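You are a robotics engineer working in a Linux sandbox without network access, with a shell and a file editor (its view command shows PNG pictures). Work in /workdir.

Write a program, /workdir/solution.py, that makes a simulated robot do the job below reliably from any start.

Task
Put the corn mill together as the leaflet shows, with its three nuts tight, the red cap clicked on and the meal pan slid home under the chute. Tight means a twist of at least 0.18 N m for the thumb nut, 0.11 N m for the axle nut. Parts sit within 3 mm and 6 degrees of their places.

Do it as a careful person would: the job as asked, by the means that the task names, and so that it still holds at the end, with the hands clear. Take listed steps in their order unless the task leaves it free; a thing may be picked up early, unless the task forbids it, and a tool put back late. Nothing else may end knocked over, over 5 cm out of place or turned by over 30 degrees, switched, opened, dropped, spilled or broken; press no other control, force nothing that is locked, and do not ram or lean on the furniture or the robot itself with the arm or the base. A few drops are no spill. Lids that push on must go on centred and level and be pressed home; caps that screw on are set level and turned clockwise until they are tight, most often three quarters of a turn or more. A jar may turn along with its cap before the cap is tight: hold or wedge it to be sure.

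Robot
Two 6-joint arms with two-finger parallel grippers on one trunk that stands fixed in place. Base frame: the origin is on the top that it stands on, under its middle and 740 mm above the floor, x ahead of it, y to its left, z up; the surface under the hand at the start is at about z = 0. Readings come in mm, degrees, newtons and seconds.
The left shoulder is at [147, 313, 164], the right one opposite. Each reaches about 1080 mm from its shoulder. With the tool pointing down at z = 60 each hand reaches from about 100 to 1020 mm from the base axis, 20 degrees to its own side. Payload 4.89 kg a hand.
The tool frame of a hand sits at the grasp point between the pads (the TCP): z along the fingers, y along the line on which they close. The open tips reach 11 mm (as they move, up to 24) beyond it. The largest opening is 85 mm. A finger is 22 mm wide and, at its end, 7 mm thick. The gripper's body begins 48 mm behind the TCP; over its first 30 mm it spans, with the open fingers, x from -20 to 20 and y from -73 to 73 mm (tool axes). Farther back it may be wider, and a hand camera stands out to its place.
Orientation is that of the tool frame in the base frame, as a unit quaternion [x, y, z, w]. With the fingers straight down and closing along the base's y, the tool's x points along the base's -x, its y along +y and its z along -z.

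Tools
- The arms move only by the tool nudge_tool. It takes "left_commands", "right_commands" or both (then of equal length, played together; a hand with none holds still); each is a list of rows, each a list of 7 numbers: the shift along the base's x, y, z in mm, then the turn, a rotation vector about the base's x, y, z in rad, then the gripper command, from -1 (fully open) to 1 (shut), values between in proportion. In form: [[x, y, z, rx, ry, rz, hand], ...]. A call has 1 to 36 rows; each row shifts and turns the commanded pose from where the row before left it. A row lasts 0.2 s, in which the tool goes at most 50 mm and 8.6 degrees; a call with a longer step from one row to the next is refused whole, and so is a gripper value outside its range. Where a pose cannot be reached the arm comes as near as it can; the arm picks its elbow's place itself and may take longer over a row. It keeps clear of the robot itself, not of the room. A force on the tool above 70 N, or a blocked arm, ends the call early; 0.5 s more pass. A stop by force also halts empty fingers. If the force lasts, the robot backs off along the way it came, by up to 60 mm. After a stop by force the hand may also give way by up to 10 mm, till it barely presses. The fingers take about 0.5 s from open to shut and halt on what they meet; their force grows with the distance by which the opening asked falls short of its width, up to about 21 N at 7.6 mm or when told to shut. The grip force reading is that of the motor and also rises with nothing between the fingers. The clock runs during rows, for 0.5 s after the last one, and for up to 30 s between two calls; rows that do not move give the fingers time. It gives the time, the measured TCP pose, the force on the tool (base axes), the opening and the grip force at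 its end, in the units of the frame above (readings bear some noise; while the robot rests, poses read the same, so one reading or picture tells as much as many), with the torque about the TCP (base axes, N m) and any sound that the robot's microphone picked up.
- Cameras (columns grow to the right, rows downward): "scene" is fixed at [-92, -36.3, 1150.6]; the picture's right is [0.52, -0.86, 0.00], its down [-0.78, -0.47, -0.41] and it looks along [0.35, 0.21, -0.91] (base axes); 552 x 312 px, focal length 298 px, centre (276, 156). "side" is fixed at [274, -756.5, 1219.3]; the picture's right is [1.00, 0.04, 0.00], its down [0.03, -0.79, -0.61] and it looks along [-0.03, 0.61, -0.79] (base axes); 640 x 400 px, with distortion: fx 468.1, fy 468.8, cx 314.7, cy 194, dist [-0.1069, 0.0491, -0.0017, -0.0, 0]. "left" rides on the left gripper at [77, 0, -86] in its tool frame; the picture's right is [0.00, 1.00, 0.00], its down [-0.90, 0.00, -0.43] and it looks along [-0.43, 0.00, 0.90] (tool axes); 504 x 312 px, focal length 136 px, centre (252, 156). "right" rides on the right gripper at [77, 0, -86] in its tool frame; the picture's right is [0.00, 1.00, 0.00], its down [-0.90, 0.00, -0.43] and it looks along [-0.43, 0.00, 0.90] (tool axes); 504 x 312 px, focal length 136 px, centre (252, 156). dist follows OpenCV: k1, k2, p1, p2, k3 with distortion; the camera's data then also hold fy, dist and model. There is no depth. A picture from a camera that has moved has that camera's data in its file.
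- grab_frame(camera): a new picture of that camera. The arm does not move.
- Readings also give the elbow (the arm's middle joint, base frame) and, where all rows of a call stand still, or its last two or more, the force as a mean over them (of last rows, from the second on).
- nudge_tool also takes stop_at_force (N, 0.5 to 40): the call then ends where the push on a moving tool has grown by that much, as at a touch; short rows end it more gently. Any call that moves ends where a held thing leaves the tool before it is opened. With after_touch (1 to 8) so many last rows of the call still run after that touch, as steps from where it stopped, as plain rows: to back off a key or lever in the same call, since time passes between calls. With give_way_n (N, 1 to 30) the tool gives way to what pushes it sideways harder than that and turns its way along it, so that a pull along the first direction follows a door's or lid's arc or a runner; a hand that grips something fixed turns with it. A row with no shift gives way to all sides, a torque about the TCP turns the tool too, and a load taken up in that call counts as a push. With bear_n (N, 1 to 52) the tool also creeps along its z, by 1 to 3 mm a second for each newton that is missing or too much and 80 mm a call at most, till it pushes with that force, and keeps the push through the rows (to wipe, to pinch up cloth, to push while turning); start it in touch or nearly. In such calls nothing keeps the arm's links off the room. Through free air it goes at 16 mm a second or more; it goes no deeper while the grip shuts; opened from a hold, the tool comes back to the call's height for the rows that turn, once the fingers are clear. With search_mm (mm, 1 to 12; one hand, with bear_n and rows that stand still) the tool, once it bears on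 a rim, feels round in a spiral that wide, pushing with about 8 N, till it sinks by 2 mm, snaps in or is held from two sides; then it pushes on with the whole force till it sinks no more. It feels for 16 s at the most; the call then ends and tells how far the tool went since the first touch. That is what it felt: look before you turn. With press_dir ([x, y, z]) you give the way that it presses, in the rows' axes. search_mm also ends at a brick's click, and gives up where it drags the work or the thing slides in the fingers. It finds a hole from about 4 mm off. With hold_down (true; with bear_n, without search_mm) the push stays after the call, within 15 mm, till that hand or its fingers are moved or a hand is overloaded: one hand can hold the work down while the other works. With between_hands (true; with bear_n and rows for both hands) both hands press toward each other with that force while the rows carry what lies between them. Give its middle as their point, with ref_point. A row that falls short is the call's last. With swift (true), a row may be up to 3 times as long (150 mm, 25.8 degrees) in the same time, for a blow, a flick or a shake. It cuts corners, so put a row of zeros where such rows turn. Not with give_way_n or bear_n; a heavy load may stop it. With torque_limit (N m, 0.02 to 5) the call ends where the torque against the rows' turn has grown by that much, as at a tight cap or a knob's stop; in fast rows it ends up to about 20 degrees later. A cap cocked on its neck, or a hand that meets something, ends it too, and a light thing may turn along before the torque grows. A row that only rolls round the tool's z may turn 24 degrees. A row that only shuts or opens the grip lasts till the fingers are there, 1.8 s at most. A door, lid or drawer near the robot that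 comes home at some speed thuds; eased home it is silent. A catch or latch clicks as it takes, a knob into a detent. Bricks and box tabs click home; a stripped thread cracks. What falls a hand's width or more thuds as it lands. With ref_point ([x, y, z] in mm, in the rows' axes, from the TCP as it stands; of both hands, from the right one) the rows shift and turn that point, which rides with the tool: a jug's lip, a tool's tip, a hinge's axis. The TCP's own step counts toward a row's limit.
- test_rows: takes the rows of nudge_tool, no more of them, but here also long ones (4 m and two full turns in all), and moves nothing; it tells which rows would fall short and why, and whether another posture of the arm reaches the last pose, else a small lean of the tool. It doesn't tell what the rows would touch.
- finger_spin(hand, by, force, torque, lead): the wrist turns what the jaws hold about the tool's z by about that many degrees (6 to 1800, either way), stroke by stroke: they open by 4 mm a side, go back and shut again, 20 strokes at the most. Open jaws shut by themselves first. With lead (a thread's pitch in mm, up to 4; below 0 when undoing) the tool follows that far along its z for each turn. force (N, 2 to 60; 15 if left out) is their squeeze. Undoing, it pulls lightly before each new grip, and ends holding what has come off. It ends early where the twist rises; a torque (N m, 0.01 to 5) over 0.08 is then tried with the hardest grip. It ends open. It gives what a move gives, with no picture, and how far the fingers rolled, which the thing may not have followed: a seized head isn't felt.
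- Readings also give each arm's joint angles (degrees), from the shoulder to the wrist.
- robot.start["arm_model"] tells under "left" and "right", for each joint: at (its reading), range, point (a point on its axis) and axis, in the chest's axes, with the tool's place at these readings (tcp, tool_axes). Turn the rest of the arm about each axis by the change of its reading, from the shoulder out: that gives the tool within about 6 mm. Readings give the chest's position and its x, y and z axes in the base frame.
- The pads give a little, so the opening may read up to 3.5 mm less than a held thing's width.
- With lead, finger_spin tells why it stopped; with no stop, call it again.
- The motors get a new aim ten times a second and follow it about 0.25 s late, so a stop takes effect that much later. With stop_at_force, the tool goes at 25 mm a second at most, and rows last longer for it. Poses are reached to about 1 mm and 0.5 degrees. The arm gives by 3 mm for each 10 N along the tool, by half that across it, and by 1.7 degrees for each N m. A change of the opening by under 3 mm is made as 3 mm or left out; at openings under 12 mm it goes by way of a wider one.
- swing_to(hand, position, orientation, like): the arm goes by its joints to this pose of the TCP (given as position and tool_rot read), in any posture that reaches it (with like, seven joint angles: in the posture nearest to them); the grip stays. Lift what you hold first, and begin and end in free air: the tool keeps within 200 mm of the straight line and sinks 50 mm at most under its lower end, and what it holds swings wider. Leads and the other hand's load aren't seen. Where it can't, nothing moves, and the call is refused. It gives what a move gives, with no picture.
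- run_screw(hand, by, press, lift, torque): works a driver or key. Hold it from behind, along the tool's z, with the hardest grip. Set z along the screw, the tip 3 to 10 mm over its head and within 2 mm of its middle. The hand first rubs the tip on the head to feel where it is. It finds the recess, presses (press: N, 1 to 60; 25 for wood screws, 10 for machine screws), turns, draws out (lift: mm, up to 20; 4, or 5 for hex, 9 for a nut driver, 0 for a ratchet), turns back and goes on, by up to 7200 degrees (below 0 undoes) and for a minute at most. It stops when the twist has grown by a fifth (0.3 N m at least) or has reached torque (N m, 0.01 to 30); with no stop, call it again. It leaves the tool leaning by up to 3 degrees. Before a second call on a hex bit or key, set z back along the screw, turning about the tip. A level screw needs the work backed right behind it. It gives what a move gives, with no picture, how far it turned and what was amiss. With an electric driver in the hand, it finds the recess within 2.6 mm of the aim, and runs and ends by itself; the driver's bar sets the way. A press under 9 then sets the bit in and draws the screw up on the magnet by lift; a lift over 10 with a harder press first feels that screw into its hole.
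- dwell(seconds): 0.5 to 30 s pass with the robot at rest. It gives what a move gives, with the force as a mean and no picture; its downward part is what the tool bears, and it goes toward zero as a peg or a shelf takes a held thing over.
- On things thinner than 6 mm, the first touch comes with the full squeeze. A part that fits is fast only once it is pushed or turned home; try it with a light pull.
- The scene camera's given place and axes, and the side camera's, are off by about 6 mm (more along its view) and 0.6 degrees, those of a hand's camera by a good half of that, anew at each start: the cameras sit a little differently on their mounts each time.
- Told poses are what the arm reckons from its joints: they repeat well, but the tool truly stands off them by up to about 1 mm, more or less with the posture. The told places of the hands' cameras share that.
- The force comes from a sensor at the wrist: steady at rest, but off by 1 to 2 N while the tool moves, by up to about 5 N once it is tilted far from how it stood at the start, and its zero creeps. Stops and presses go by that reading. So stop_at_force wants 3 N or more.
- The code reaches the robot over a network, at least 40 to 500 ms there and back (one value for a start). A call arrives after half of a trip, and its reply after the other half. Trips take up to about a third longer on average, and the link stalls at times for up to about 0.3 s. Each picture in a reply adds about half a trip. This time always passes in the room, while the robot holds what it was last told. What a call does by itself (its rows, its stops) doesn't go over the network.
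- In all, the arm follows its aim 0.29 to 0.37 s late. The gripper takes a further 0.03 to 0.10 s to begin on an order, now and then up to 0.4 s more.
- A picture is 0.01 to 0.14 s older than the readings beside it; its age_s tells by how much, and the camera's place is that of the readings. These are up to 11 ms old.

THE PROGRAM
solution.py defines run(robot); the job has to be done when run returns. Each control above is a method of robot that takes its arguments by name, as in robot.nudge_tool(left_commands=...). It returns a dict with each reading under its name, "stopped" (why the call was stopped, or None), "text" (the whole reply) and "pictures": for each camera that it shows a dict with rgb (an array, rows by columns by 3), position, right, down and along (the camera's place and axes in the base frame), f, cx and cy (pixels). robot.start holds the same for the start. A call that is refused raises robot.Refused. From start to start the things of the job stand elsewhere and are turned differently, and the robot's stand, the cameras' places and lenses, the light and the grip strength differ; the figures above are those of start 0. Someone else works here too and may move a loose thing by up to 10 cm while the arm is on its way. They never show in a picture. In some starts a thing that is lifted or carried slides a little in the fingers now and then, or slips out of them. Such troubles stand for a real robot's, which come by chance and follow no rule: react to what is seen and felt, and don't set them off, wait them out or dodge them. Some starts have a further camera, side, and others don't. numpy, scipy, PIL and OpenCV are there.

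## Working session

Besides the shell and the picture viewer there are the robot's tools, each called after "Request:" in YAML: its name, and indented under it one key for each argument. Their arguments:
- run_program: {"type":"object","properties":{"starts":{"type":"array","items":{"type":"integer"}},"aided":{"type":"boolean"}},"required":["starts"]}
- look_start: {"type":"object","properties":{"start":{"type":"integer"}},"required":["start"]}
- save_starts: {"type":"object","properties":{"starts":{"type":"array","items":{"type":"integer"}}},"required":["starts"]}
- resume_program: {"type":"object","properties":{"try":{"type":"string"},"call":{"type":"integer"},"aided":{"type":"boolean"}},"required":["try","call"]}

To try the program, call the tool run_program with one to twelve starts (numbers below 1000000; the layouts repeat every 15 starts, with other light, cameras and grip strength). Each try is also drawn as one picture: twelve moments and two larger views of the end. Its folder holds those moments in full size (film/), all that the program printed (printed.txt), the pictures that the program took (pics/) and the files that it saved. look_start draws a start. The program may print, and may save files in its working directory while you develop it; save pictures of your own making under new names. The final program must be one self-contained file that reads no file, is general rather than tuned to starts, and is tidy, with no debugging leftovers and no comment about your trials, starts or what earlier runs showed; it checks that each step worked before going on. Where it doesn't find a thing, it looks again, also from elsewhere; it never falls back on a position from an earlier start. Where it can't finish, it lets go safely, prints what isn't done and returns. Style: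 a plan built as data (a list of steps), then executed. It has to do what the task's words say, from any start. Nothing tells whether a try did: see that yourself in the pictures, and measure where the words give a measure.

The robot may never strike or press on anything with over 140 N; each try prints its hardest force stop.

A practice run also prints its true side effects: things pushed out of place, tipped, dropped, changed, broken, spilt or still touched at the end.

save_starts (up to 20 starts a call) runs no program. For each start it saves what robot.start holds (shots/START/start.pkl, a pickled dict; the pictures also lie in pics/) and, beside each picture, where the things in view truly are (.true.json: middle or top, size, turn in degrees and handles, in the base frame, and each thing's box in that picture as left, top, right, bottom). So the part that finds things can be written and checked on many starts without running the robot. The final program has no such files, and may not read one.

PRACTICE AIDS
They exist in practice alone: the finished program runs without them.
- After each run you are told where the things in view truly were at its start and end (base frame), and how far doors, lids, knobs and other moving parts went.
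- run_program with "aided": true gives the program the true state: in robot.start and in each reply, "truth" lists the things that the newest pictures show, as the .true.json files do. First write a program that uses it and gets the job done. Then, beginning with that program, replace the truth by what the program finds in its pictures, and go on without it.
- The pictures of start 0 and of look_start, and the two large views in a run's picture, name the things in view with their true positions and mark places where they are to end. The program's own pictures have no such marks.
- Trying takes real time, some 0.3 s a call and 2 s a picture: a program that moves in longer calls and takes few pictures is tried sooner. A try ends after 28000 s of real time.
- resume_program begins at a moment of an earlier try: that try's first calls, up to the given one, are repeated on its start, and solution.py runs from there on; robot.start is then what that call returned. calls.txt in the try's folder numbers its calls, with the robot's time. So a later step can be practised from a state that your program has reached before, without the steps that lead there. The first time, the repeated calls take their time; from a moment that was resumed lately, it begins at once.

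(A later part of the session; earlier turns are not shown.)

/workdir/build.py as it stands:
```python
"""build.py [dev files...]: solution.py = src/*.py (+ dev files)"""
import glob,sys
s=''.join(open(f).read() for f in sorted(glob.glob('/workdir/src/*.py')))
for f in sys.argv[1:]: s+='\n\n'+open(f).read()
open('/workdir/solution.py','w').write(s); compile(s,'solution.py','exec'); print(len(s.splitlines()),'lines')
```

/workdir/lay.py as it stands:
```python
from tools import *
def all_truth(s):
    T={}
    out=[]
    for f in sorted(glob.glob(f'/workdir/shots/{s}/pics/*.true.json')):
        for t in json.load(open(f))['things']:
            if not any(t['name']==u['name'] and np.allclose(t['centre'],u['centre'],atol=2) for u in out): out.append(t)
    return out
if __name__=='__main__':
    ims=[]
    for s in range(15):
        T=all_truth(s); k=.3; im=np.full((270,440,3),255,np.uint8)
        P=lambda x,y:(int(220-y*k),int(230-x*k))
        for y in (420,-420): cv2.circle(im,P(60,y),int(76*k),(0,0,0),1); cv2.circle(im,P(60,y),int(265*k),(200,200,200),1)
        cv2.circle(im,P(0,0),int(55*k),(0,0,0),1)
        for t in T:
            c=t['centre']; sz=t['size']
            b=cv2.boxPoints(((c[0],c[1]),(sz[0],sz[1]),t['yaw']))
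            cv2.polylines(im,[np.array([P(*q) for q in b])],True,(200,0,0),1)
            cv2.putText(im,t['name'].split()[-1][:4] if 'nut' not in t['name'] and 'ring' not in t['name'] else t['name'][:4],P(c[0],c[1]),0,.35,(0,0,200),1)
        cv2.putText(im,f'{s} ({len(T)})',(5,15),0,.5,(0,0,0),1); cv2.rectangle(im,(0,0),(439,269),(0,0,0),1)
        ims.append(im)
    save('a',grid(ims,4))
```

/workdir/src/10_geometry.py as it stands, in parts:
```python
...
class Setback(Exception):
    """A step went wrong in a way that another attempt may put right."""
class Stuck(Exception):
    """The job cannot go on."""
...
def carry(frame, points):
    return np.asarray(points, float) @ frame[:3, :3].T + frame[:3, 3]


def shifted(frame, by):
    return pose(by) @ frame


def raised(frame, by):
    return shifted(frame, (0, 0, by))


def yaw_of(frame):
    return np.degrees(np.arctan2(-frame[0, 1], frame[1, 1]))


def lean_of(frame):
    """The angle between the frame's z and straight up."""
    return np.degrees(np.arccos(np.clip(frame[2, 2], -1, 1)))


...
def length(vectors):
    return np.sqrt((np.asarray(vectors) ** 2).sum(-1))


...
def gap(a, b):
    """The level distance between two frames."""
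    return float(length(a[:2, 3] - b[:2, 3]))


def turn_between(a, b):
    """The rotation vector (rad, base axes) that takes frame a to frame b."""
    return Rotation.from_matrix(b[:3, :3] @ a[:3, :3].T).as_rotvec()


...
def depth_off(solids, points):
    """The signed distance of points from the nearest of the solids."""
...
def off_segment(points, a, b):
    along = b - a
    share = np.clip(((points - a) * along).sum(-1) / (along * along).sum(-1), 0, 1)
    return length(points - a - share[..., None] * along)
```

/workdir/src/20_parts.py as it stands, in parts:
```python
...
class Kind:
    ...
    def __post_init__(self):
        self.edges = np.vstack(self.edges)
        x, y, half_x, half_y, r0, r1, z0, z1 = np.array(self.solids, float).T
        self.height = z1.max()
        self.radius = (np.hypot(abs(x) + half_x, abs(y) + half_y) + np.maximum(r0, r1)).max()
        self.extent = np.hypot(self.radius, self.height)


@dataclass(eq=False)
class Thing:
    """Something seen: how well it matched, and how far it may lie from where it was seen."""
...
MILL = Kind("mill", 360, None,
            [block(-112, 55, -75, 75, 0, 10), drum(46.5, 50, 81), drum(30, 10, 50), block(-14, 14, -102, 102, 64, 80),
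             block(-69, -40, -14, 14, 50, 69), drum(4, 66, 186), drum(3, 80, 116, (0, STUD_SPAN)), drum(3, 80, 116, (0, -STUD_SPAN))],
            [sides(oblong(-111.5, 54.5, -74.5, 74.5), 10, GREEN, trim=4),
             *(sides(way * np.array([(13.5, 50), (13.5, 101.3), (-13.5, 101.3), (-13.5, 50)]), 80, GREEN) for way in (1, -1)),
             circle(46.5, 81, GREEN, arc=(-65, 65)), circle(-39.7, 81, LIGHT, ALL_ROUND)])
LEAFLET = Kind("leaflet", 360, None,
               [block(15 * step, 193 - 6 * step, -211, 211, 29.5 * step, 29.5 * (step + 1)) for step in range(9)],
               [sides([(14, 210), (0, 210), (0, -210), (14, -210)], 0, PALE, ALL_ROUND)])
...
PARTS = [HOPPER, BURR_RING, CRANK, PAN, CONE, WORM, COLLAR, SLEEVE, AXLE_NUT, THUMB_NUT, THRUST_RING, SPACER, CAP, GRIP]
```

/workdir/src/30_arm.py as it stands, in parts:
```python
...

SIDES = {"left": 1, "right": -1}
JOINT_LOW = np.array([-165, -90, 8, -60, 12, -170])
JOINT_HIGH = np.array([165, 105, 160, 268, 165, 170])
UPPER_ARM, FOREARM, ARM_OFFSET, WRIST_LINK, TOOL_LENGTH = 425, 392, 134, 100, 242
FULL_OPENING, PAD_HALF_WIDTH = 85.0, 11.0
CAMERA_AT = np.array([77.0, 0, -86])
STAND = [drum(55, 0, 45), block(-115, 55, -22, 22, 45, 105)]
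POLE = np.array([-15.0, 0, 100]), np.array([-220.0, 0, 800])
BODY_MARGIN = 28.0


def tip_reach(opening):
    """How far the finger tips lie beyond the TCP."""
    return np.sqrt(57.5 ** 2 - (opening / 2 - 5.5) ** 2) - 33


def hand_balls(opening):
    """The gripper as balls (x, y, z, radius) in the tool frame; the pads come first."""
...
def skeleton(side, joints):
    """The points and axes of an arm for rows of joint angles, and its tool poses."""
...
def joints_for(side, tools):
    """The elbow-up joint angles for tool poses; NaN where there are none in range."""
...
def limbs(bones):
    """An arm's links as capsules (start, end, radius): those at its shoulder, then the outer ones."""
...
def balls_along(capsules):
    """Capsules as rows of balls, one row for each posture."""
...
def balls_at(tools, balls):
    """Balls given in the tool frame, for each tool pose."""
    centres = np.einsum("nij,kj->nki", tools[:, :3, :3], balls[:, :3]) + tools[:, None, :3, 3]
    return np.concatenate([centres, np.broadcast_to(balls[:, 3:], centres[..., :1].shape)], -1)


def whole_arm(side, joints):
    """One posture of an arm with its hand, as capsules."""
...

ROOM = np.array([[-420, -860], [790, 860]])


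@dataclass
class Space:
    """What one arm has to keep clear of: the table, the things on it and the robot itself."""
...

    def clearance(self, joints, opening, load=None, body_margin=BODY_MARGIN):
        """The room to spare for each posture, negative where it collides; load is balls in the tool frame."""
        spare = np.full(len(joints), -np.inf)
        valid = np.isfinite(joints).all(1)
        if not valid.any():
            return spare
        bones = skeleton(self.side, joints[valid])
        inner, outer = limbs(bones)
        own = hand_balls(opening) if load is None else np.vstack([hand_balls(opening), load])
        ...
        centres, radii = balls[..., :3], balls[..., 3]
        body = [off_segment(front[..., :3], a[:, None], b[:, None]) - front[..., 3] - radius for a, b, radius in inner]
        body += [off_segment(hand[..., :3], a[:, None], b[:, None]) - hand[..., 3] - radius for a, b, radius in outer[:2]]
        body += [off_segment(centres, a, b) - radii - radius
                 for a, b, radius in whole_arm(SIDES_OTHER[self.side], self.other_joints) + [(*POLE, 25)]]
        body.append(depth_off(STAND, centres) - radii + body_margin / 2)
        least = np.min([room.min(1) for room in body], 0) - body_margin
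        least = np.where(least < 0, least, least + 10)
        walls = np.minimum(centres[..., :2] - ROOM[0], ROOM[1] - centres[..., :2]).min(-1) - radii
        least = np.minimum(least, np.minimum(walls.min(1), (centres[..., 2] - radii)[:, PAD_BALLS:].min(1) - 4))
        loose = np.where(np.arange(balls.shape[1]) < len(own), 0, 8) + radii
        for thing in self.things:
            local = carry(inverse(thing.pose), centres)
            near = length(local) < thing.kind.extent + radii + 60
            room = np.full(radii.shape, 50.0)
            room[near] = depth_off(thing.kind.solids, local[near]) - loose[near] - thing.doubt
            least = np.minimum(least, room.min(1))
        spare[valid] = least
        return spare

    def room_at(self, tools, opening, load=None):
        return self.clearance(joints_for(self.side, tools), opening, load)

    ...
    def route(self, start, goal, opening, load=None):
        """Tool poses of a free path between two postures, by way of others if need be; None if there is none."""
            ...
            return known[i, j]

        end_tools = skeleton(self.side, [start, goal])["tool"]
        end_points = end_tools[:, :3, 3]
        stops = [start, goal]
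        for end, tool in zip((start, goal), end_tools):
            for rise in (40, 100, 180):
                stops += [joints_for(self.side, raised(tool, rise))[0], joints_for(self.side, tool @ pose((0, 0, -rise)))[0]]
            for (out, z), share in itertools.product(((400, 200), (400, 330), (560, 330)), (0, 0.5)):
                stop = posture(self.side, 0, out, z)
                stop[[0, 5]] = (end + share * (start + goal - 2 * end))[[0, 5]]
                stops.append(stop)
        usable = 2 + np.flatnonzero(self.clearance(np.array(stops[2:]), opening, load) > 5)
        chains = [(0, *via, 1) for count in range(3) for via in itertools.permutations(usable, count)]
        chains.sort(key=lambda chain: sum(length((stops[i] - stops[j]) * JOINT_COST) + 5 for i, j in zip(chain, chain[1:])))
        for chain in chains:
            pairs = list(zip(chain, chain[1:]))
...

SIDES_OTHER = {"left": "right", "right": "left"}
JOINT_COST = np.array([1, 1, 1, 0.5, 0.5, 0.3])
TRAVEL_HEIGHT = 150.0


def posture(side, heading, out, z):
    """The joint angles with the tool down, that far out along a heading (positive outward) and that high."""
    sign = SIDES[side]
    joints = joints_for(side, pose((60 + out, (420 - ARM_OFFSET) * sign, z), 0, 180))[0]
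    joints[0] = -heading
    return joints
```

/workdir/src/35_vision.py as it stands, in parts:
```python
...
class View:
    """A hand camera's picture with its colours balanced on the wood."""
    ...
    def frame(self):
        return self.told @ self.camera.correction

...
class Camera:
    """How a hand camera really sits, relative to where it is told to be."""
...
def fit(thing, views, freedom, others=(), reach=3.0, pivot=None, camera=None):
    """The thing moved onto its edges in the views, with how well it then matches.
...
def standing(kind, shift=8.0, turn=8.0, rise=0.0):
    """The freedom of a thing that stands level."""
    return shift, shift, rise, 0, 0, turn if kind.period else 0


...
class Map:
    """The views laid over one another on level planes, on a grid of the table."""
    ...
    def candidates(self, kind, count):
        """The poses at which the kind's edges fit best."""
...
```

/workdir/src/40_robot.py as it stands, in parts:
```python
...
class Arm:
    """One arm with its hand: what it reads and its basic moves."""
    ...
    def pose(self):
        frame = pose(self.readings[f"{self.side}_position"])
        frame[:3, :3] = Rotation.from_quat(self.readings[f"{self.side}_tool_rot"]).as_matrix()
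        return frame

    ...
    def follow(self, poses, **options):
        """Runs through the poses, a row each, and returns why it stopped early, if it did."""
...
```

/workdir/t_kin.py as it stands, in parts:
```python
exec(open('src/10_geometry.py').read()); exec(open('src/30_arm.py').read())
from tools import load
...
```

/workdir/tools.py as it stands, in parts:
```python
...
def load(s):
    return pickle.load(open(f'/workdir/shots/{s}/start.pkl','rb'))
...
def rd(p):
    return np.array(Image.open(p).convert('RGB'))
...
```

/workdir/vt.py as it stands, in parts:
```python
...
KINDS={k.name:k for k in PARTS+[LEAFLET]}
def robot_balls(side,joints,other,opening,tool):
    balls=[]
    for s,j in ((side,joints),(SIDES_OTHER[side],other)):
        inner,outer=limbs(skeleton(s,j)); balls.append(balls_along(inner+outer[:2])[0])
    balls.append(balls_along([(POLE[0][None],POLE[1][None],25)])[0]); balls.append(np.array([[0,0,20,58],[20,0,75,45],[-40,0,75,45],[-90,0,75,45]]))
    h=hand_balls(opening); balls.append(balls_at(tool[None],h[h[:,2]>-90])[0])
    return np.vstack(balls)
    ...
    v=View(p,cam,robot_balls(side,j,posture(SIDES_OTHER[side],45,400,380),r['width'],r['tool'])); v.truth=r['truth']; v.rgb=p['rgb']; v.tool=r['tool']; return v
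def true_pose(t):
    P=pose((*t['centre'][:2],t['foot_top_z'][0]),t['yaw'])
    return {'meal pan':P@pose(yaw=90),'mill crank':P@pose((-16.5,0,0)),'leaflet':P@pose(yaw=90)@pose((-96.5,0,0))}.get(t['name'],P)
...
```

```bash
cd /workdir; python - <<'E'
s=open('src/30_arm.py').read()
s=s.replace('''BODY_MARGIN = 28.0
''','''LINK_MARGIN, HAND_MARGIN, STAND_MARGIN = 28.0, 20.0, 10.0
''')
s=s.replace('''SIDES = {"left": 1, "right": -1}
''','''SIDES = {"left": 1, "right": -1}
OTHER = {"left": "right", "right": "left"}
''').replace('''SIDES_OTHER = {"left": "right", "right": "left"}
JOINT_COST = np.array([1, 1, 1, 0.5, 0.5, 0.3])
TRAVEL_HEIGHT = 150.0


''','').replace('SIDES_OTHER','OTHER')
s=s.replace('''ROOM = np.array([[-420, -860], [790, 860]])
''','''ROOM = np.array([[-420, -860], [790, 860]])
JOINT_COST = np.array([1, 1, 1, 0.5, 0.5, 0.3])
TRAVEL_HEIGHT = 150.0
''')
old=s[s.index('    def clearance(self'):s.index('        walls = np.minimum')]
new='''    def clearance(self, joints, opening, load=None):
        """The room to spare for each posture, negative where it collides; load is balls in the tool frame."""
        spare = np.full(len(joints), -np.inf)
        valid = np.isfinite(joints).all(1)
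        if not valid.any():
            return spare
        bones = skeleton(self.side, joints[valid])
        inner, outer = limbs(bones)
        own = hand_balls(opening) if load is None else np.vstack([hand_balls(opening), load])
        hand = balls_at(bones["tool"], own)
        front = np.concatenate([hand, balls_along(outer[2:])], 1)
        balls = np.concatenate([front, balls_along(inner[2:] + outer[:2])], 1)
        centres, radii = balls[..., :3], balls[..., 3]
        is_hand = np.arange(balls.shape[1]) < len(own)
        kept = radii + np.where(is_hand, HAND_MARGIN, LINK_MARGIN)
        body = [off_segment(group[..., :3], a[:, None], b[:, None]) - kept[:, :group.shape[1]] - radius
                for group, capsules in ((front, inner), (hand, outer[:2])) for a, b, radius in capsules]
        body += [off_segment(centres, a, b) - kept - radius
                 for a, b, radius in whole_arm(OTHER[self.side], self.other_joints) + [(*POLE, 25)]]
        body.append(depth_off(STAND, centres) - radii - STAND_MARGIN)
        least = np.min([room.min(1) for room in body], 0)
        least = np.where(least < 0, least, 2 * least + 4)
'''
s=s.replace(old,new)
s=s.replace("loose = np.where(np.arange(balls.shape[1]) < len(own), 0, 8) + radii","kept = radii + np.where(is_hand, 0, 8)").replace("- loose[near] -","- kept[near] -")
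s=s.replace("itertools.product(((400, 200), (400, 330), (560, 330)), (0, 0.5))","itertools.product(((280, 380), (400, 200), (400, 330), (560, 330)), (0, 0.5))")
s+='''

def robot_balls(side, joints, other_joints, opening):
    """What of the robot may stand in one hand camera's picture, as balls."""
    balls = [[(0, 0, 20, 52), (20, 0, 75, 42), (-40, 0, 75, 42), (-90, 0, 75, 42)]]
    balls.append(balls_along([(POLE[0][None], POLE[1][None], 25)])[0])
    balls.append(balls_along([(a[None], b[None], radius) for a, b, radius in whole_arm(OTHER[side], other_joints)])[0])
    bones, fingers = skeleton(side, joints), hand_balls(opening)
    inner, outer = limbs(bones)
    balls += [balls_along(inner[:1] + inner[2:] + outer[:2])[0], balls_at(bones["tool"], fingers[fingers[:, 2] > -90])[0]]
    return np.vstack(balls)
'''
open('src/30_arm.py','w').write(s)

s=open('src/20_parts.py').read()
s=s.replace('''        self.extent = np.hypot(self.radius, self.height)
''','''        self.extent = np.hypot(self.radius, self.height)
        grid = np.mgrid[-108:109:12, -48:49:12, 4:self.height:8].reshape(3, -1).T
        inside = grid[depth_off(self.solids, grid) < 1]
        self.balls = np.c_[inside, np.full(len(inside), 7.0)]
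''')
open('src/20_parts.py','w').write(s)
E
cat > src/32_grasp.py <<'E'


# ---------------------------------------------------------------- choosing a grasp

FINGER_ROOM = 7.0
TILTS = (0, -10, 10, -20, 20, -30, 30, -40, 40)
PARKS = ((45, 400), (10, 400), (90, 280), (160, 280))


def parked(side, heading=45, out=400):
    return posture(side, heading, out, 380)


def grasps(kind, tilt=0.0):
    """Tool poses in a part's frame, the hand leaning by tilt about the line on which it closes."""
    hold, side, slope = kind.hold, 1 if tilt >= 0 else -1, np.radians(abs(tilt))
    tool = pose(pitch=180 + tilt)
    lowest = carry(tool, (-side * PAD_HALF_WIDTH, 0, tip_reach(hold.width)))
    overhang = min(PAD_HALF_WIDTH * np.cos(slope), min(kind.height / 3, 5) / max(np.tan(slope), 1e-6))
    tool = shifted(tool, (side * overhang, 0, hold.low) - lowest)
    return np.array([pose((x, 0, 0), yaw) @ tool for x, yaw in hold.spots])


def open_width(kind):
    return kind.hold.width + 2 * FINGER_ROOM


def alike(kind, frame):
    """The poses in which a part looks as it does in this one."""
    return np.array([frame @ pose(yaw=yaw) for yaw in np.arange(0, 360, kind.period or 15)])


def room_along(space, tools, shifts, opening):
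    """The least room over the shifts, for an array of tool poses."""
    single, where = np.unique(tools.reshape(-1, 16).round(3) + 0.0, axis=0, return_inverse=True)
    single, room = single.reshape(-1, 4, 4), np.full(len(single), np.inf)
    for by in shifts:
        free = room > 0
        room[free] = np.minimum(room[free], space.room_at(shifted(single[free], by), opening))
    return room[where.ravel()].reshape(tools.shape[:-2])


def rises(top):
    return [(0, 0, z) for z in np.linspace(0, top, int(top / 35) + 2)]


@dataclass
class Carry:
    """A way to move a part: by which arm, with the other in which posture, by which grasp and to where."""
    side: str
    park: np.ndarray
    grasp: np.ndarray
    goal: np.ndarray
    worth: float


def plan_carry(thing, things, joints, goals, shifts, tilt=0.0):
    """The best way to take a part to one of the goals, which it nears by the shifts; None if there is none."""
    kind, best = thing.kind, None
    choices = grasps(kind, tilt)
    for side in SIDES:
        for heading, out in PARKS:
            park = parked(OTHER[side], heading, out)
            space = Space(side, [other for other in things if other is not thing], park)
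            at_part = room_along(space, thing.pose @ choices, rises(70), open_width(kind))
            usable = at_part > 0
            if not usable.any():
                continue
            at_goal = room_along(space, goals[:, None] @ choices[usable], shifts, open_width(kind))
            start = joints_for(side, thing.pose @ choices[usable])
            end = joints_for(side, goals[:, None] @ choices[usable]).reshape(*at_goal.shape, 6)
            effort = (length((start - joints[side]) * JOINT_COST) + length((end - start) * JOINT_COST)
                      + length((park - joints[OTHER[side]]) * JOINT_COST) + 3 * np.maximum(start[:, 1] - 30, 0))
            worth = np.minimum(at_part[usable], 10) + np.minimum(at_goal, 10) / 2 - effort / 100
            worth = np.where(at_goal > 0, worth, -np.inf)
            goal, grasp = np.unravel_index(worth.argmax(), worth.shape)
            if worth.max() > (best.worth if best else -np.inf):
                best = Carry(side, park, choices[usable][grasp], goals[goal], worth.max())
            if at_part.max() > 10 and at_goal.max() > 0:
                break
    return best
E
cat > src/50_cell.py <<'E'


# ---------------------------------------------------------------- the work place

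# Camera places (x, y on the arm's own side, z) and the hand's tilt, for looking over the table.
SURVEY = [(400, 130, 300, 0), (170, 150, 300, 10), (250, 350, 300, 20), (430, 420, 300, 0), (230, 580, 300, 25)]
# Tool places (x, z) and yaws over the mill, for calibrating a camera.
CALIBRATION = [(0, 215, 0), (0, 215, 90), (0, 215, 180), (0, 215, 270), (100, 140, 0), (-100, 140, 180)]


def camera_over(at, yaw, tilt):
    """The tool pose that puts the hand's camera at a point."""
    tool = pose(yaw=yaw, pitch=180 + tilt)
    return shifted(tool, np.array(at) - carry(tool, CAMERA_AT))


class Cell:
    """The robot and what it knows of the things round it."""

    def __init__(self, robot):
        self.robot, self.readings = robot, dict(robot.start)
        self.arms = {side: Arm(robot, side, self.readings) for side in SIDES}
        self.cameras = {side: Camera() for side in SIDES}
        self.mill_for = {}
        self.mill = self.leaflet = None
        self.loose, self.fitted = [], []
        self.views = [self.view(side, robot.start["pictures"][side]) for side in SIDES]

    @property
    def fixed(self):
        return [thing for thing in (self.mill, self.leaflet, *self.fitted) if thing]

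    @property
    def things(self):
        return self.fixed + self.loose

    @property
    def joints(self):
        return {side: arm.joints for side, arm in self.arms.items()}

    def space(self, side, without=None):
        return Space(side, [thing for thing in self.things if thing is not without], self.arms[OTHER[side]].joints)

    def view(self, side, picture):
        arm = self.arms[side]
        return View(picture, self.cameras[side], robot_balls(side, arm.joints, self.arms[OTHER[side]].joints, arm.width))

    def look(self, side):
        return self.view(side, self.robot.grab_frame(camera=side)["pictures"][side])

    def go(self, side, goal, load=None):
        """Takes an arm by a free path to a tool pose or to joint angles."""
        arm = self.arms[side]
        joints = joints_for(side, goal)[0] if np.ndim(goal) == 2 else goal
        if length(joints - arm.joints) < 1:
            return
        path = self.space(side).route(arm.joints, joints, max(arm.opening, arm.width), load)
        if path is None:
            raise Setback(f"the {side} arm has no free path")
        stopped = arm.follow(path)
        if stopped or length(arm.pose[:3, 3] - path[-1][:3, 3]) > 5:
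            arm.aim = arm.pose
            raise Setback(f"the {side} arm did not arrive: {stopped}")

    def make_way(self, side, park=None):
        """Parks the other arm, so that this one can work."""
        other = OTHER[side]
        park = parked(other) if park is None else park
        try:
            self.go(other, park)
        except Setback:
            self.go(side, parked(side))
            self.go(other, park)

    def look_from(self, side, tools):
        """Views from those of the tool poses that can be reached."""
        views = []
        for tool in tools:
            if self.space(side).room_at(tool, self.arms[side].opening)[0] > 8:
                try:
                    self.go(side, tool)
                    views.append(self.look(side))
                except Setback:
                    continue
        return views

    def find_mill(self):
        """Finds the mill and the leaflet that stands behind it."""
        for side, y in (("left", 0), ("left", 250), ("right", -250), (None, None)):
            table = Map(self.views, 4.0)
            mill = table.candidates(MILL, 1)[0]
            leaflets = [found for found in table.candidates(LEAFLET, 8) if gap(found.pose, mill.pose) < 400]
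            if mill.match > 0.24 and leaflets and leaflets[0].match > 0.5:
                self.mill, self.leaflet = replace(mill, doubt=8), replace(leaflets[0], doubt=10)
                return
            if side:
                self.make_way(side)
                self.views += self.look_from(side, [camera_over((330, y, 470), 0, 0)])
        raise Stuck("the mill and its leaflet were not found")

    def calibrate(self, side):
        """Finds how the hand's camera sits and where the mill is for this arm, and looks over its side of the table."""
        self.make_way(side)
        tools = np.array([self.mill.pose @ pose((x, 0, z), yaw, 180) for x, z, yaw in CALIBRATION])
        rolls = np.nan_to_num(joints_for(side, tools)[:, 5])
        near = self.look_from(side, tools[np.argsort(rolls)[::-1]])
        wide = self.look_from(side, [camera_over((x, y * SIDES[side], z), 0, tilt) for x, y, z, tilt in SURVEY])
        mill = self.mill
        for views, reach in ((near, 5), (near + wide[:2], 2)):
            mill = fit(mill, views, standing(MILL, rise=0.7), reach=reach, camera=self.cameras[side])
        if len(near) < 3 or mill.match < 0.4:
            raise Stuck(f"the {side} camera could not be calibrated on the mill")
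        self.mill_for[side], self.mill = mill.pose, replace(mill, doubt=0)
        self.views += near + wide
E
cat > dev/rec.py <<'E'
import pickle, time
np.set_printoptions(suppress=True,precision=2,linewidth=170)
KINDS={k.name:k for k in PARTS+[LEAFLET]}
def true_pose(t):
    P=pose((*t['centre'][:2],t['foot_top_z'][0]),t['yaw'])
    return {'meal pan':P@pose(yaw=90),'mill crank':P@pose((-16.5,0,0)),'leaflet':P@pose(yaw=90)@pose((-96.5,0,0))}.get(t['name'],P)
class Rec:
    """records pictures with readings"""
    def __init__(s,robot):
        s.r=robot; s.start=robot.start; s.Refused=robot.Refused; s.n=0; s.rd={k:v for k,v in robot.start.items() if k!='pictures'}; s.tag=''; s.truth=robot.start.get('truth',[])
        for h in SIDES:
            if h in robot.start.get('pictures',{}): s.dump(h,robot.start['pictures'][h],'start')
    def dump(s,h,p,tag):
        pickle.dump(dict(side=h,picture=p,rd={k:v for k,v in s.rd.items() if k not in('text','truth','arm_model')},truth=s.truth,tag=tag),open(f'v{s.n:03d}.pkl','wb')); s.n+=1
    def grab_frame(s,camera):
        r=s.r.grab_frame(camera=camera); s.truth=r.get('truth',[]); s.dump(camera,r['pictures'][camera],s.tag); return r
    def __getattr__(s,name):
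        def f(**k):
            r=getattr(s.r,name)(**k); s.rd.update({k:v for k,v in r.items() if k!='pictures'}); s.truth=r.get('truth',s.truth); return r
        return f
E
cat > dev/x3.py <<'E'
def run(robot):
    R=Rec(robot); c=Cell(R); c.find_mill()
    for h in SIDES:
        R.tag='cal'; c.calibrate(h); k=c.cameras[h].correction
        print(h,c.readings['clock'],c.mill_for[h][:3,3],round(yaw_of(c.mill_for[h]),2),round(c.mill.match,2),k[:3,3],np.degrees(turn_between(pose(),k)))
    T=[]
    for i in range(R.n):
        for t in pickle.load(open(f'v{i:03d}.pkl','rb'))['truth']:
            if t['name']!='leaflet' and not any(t['name']==u['name'] and length(np.array(t['centre'])-u['centre'])<3 for u in T): T.append(t)
    c.loose=[Thing(KINDS[t['name']],true_pose(t)) for t in T]
    for t in sorted(c.loose,key=lambda t:t.pose[1,3]):
        k=t.kind; p=None
        for tilt in TILTS:
            p=p or plan_carry(t,c.things,c.joints,alike(k,raised(c.mill.pose,190)),rises(10),tilt)
        if not p: print('no plan',k.name,t.pose[:2,3]); continue
        try:
            c.make_way(p.side,p.park); a=c.arms[p.side]; a.opening=open_width(k); g=t.pose@p.grasp
            hover=raised(g,k.height-k.hold.low+20); R.tag=f'{k.name}|{t.pose[0,3]:.0f}|{t.pose[1,3]:.0f}'
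            top=np.array([*t.pose[:2,3],k.height+150])
            n=len(c.look_from(p.side,[camera_over(top,yaw_of(g),0),hover@pose(yaw=90 if a.joints[5]*0+joints_for(p.side,hover)[0,5]*SIDES[p.side]>0 else -90),hover]))
            if n<3: print('looks',n,k.name,t.pose[:2,3],lean_of(g))
        except Setback as e: print('setback',k.name,t.pose[:2,3],e)
    print('end',c.readings['clock'])
E
python - <<'E'
s=open('/workdir/vt.py').read()
a=s.index('def robot_balls'); b=s.index('def true_pose')
s=s[:a]+'''def J(rd,h): return np.array(rd[h+'_joint angles'],float)[[0,1,3,4,5,6]]
def load_view(f,cams):
    d=pickle.load(open(f,'rb')); h=d['side']; rd=d['rd']
    v=View(d['picture'],cams[h],robot_balls(h,J(rd,h),J(rd,OTHER[h]),rd[h+'_gripper_width'])); v.truth=d['truth']; v.rgb=d['picture']['rgb']; v.side=h; v.tag=d['tag']; v.rd=rd
    v.tool=pose(rd[h+'_position']); v.tool[:3,:3]=Rotation.from_quat(rd[h+'_tool_rot']).as_matrix(); return v
def load_run(d):
    cams={h:Camera() for h in SIDES}; return [load_view(f,cams) for f in sorted(glob.glob(d+'/v[0-9]*.pkl'))],cams
'''+s[b:]
open('/workdir/vt.py','w').write(s)
E
cat > t1.py <<'E'
from vt import *
from lay import all_truth
M=pickle.load(open('mills.pkl','rb'))
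for s in range(15):
    T=[Thing(KINDS[t['name']],true_pose(t),doubt=1) for t in all_truth(s) if t['name']!='leaflet']
    F=[Thing(MILL,M[s][0],doubt=0),Thing(LEAFLET,M[s][1],doubt=5)]; jo={h:parked(h) for h in SIDES}; t0=time.time(); out=[]
    for t in T:
        for tilt in TILTS:
            p=plan_carry(t,F+T,jo,alike(t.kind,raised(M[s][0],190)),rises(10),tilt)
            if p: break
        if not p or tilt or p.worth<6: out.append((t.kind.name,tilt,p and (p.side[0],round(float(p.worth),1))))
    print(s,round(time.time()-t0,1),out)
    for h in SIDES:
        sp=Space(h,F,parked(OTHER[h])); 
        if s<3: print('   ',sp.room_at(np.array([M[s][0]@pose((x,0,z),yaw,180) for x,z,yaw in [(0, 215, 0), (0, 215, 90), (0, 215, 180), (0, 215, 270), (100, 140, 0), (-100, 140, 180)]]),85))
for h in SIDES:
    sp=Space(h,F,parked(OTHER[h]))
    print([[ (lambda r:r if r is None else len(r))(sp.route(parked(h,*a),parked(h,*b),85)) for a in PARKS] for b in PARKS])
E
python t1.py
```

```text
0 1.0 [('cone burr', -20, ('l', 12.3))]
    [44.88 44.88 44.88 44.88 36.22 36.22]
    [44.88 44.88 44.88 44.88 36.22 36.22]
1 2.1 [('feed worm', 0, ('r', 5.5)), ('spacing collar', -10, ('l', 11.8))]
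    [44.88 44.88 44.88 44.88 36.22 36.22]
    [44.88 44.88 44.88 44.88 36.22 36.22]
2 1.8 [('square drive sleeve', -10, ('l', 13.9)), ('cone burr', -10, ('r', 11.5))]
    [44.88 44.88 44.88 44.88 36.22 36.22]
    [44.88 44.88 44.88 44.88 36.22 36.22]
3 1.5 [('meal pan', -10, ('r', 13.2))]
4 1.1 [('burr ring', -10, ('l', 13.1)), ('thumb nut', -10, ('l', 11.4))]
5 1.1 []
6 1.2 [('stud spacer', -10, ('l', 13.2)), ('meal pan', -20, ('r', 12.9)), ('thumb nut', -10, ('l', 12.4))]
7 1.5 [('thumb nut', -20, ('l', 12.1))]
8 1.0 []
9 1.3 [('cone burr', -10, ('r', 11.3)), ('stud spacer', -10, ('r', 13.1)), ('meal pan', 0, ('r', 5.8)), ('grip cap', -20, ('l', 9.9))]
10 1.3 []
11 1.4 [('stud spacer', 0, ('r', 4.4)), ('thumb nut', -10, ('r', 13.3))]
12 1.1 [('crank grip', -10, ('r', 12.7)), ('meal pan', -10, ('l', 11.0))]
13 1.1 []
14 1.1 []
[[1, 7, 8, 20], [7, 1, 14, 26], [8, 14, 1, 10], [20, 26, 10, 1]]
[[1, 7, 8, 20], [7, 1, 14, 26], [8, 14, 1, 10], [20, 26, 10, 1]]
```

```bash
cd /workdir; python build.py dev/rec.py dev/x3.py
```

```text
1025 lines
```

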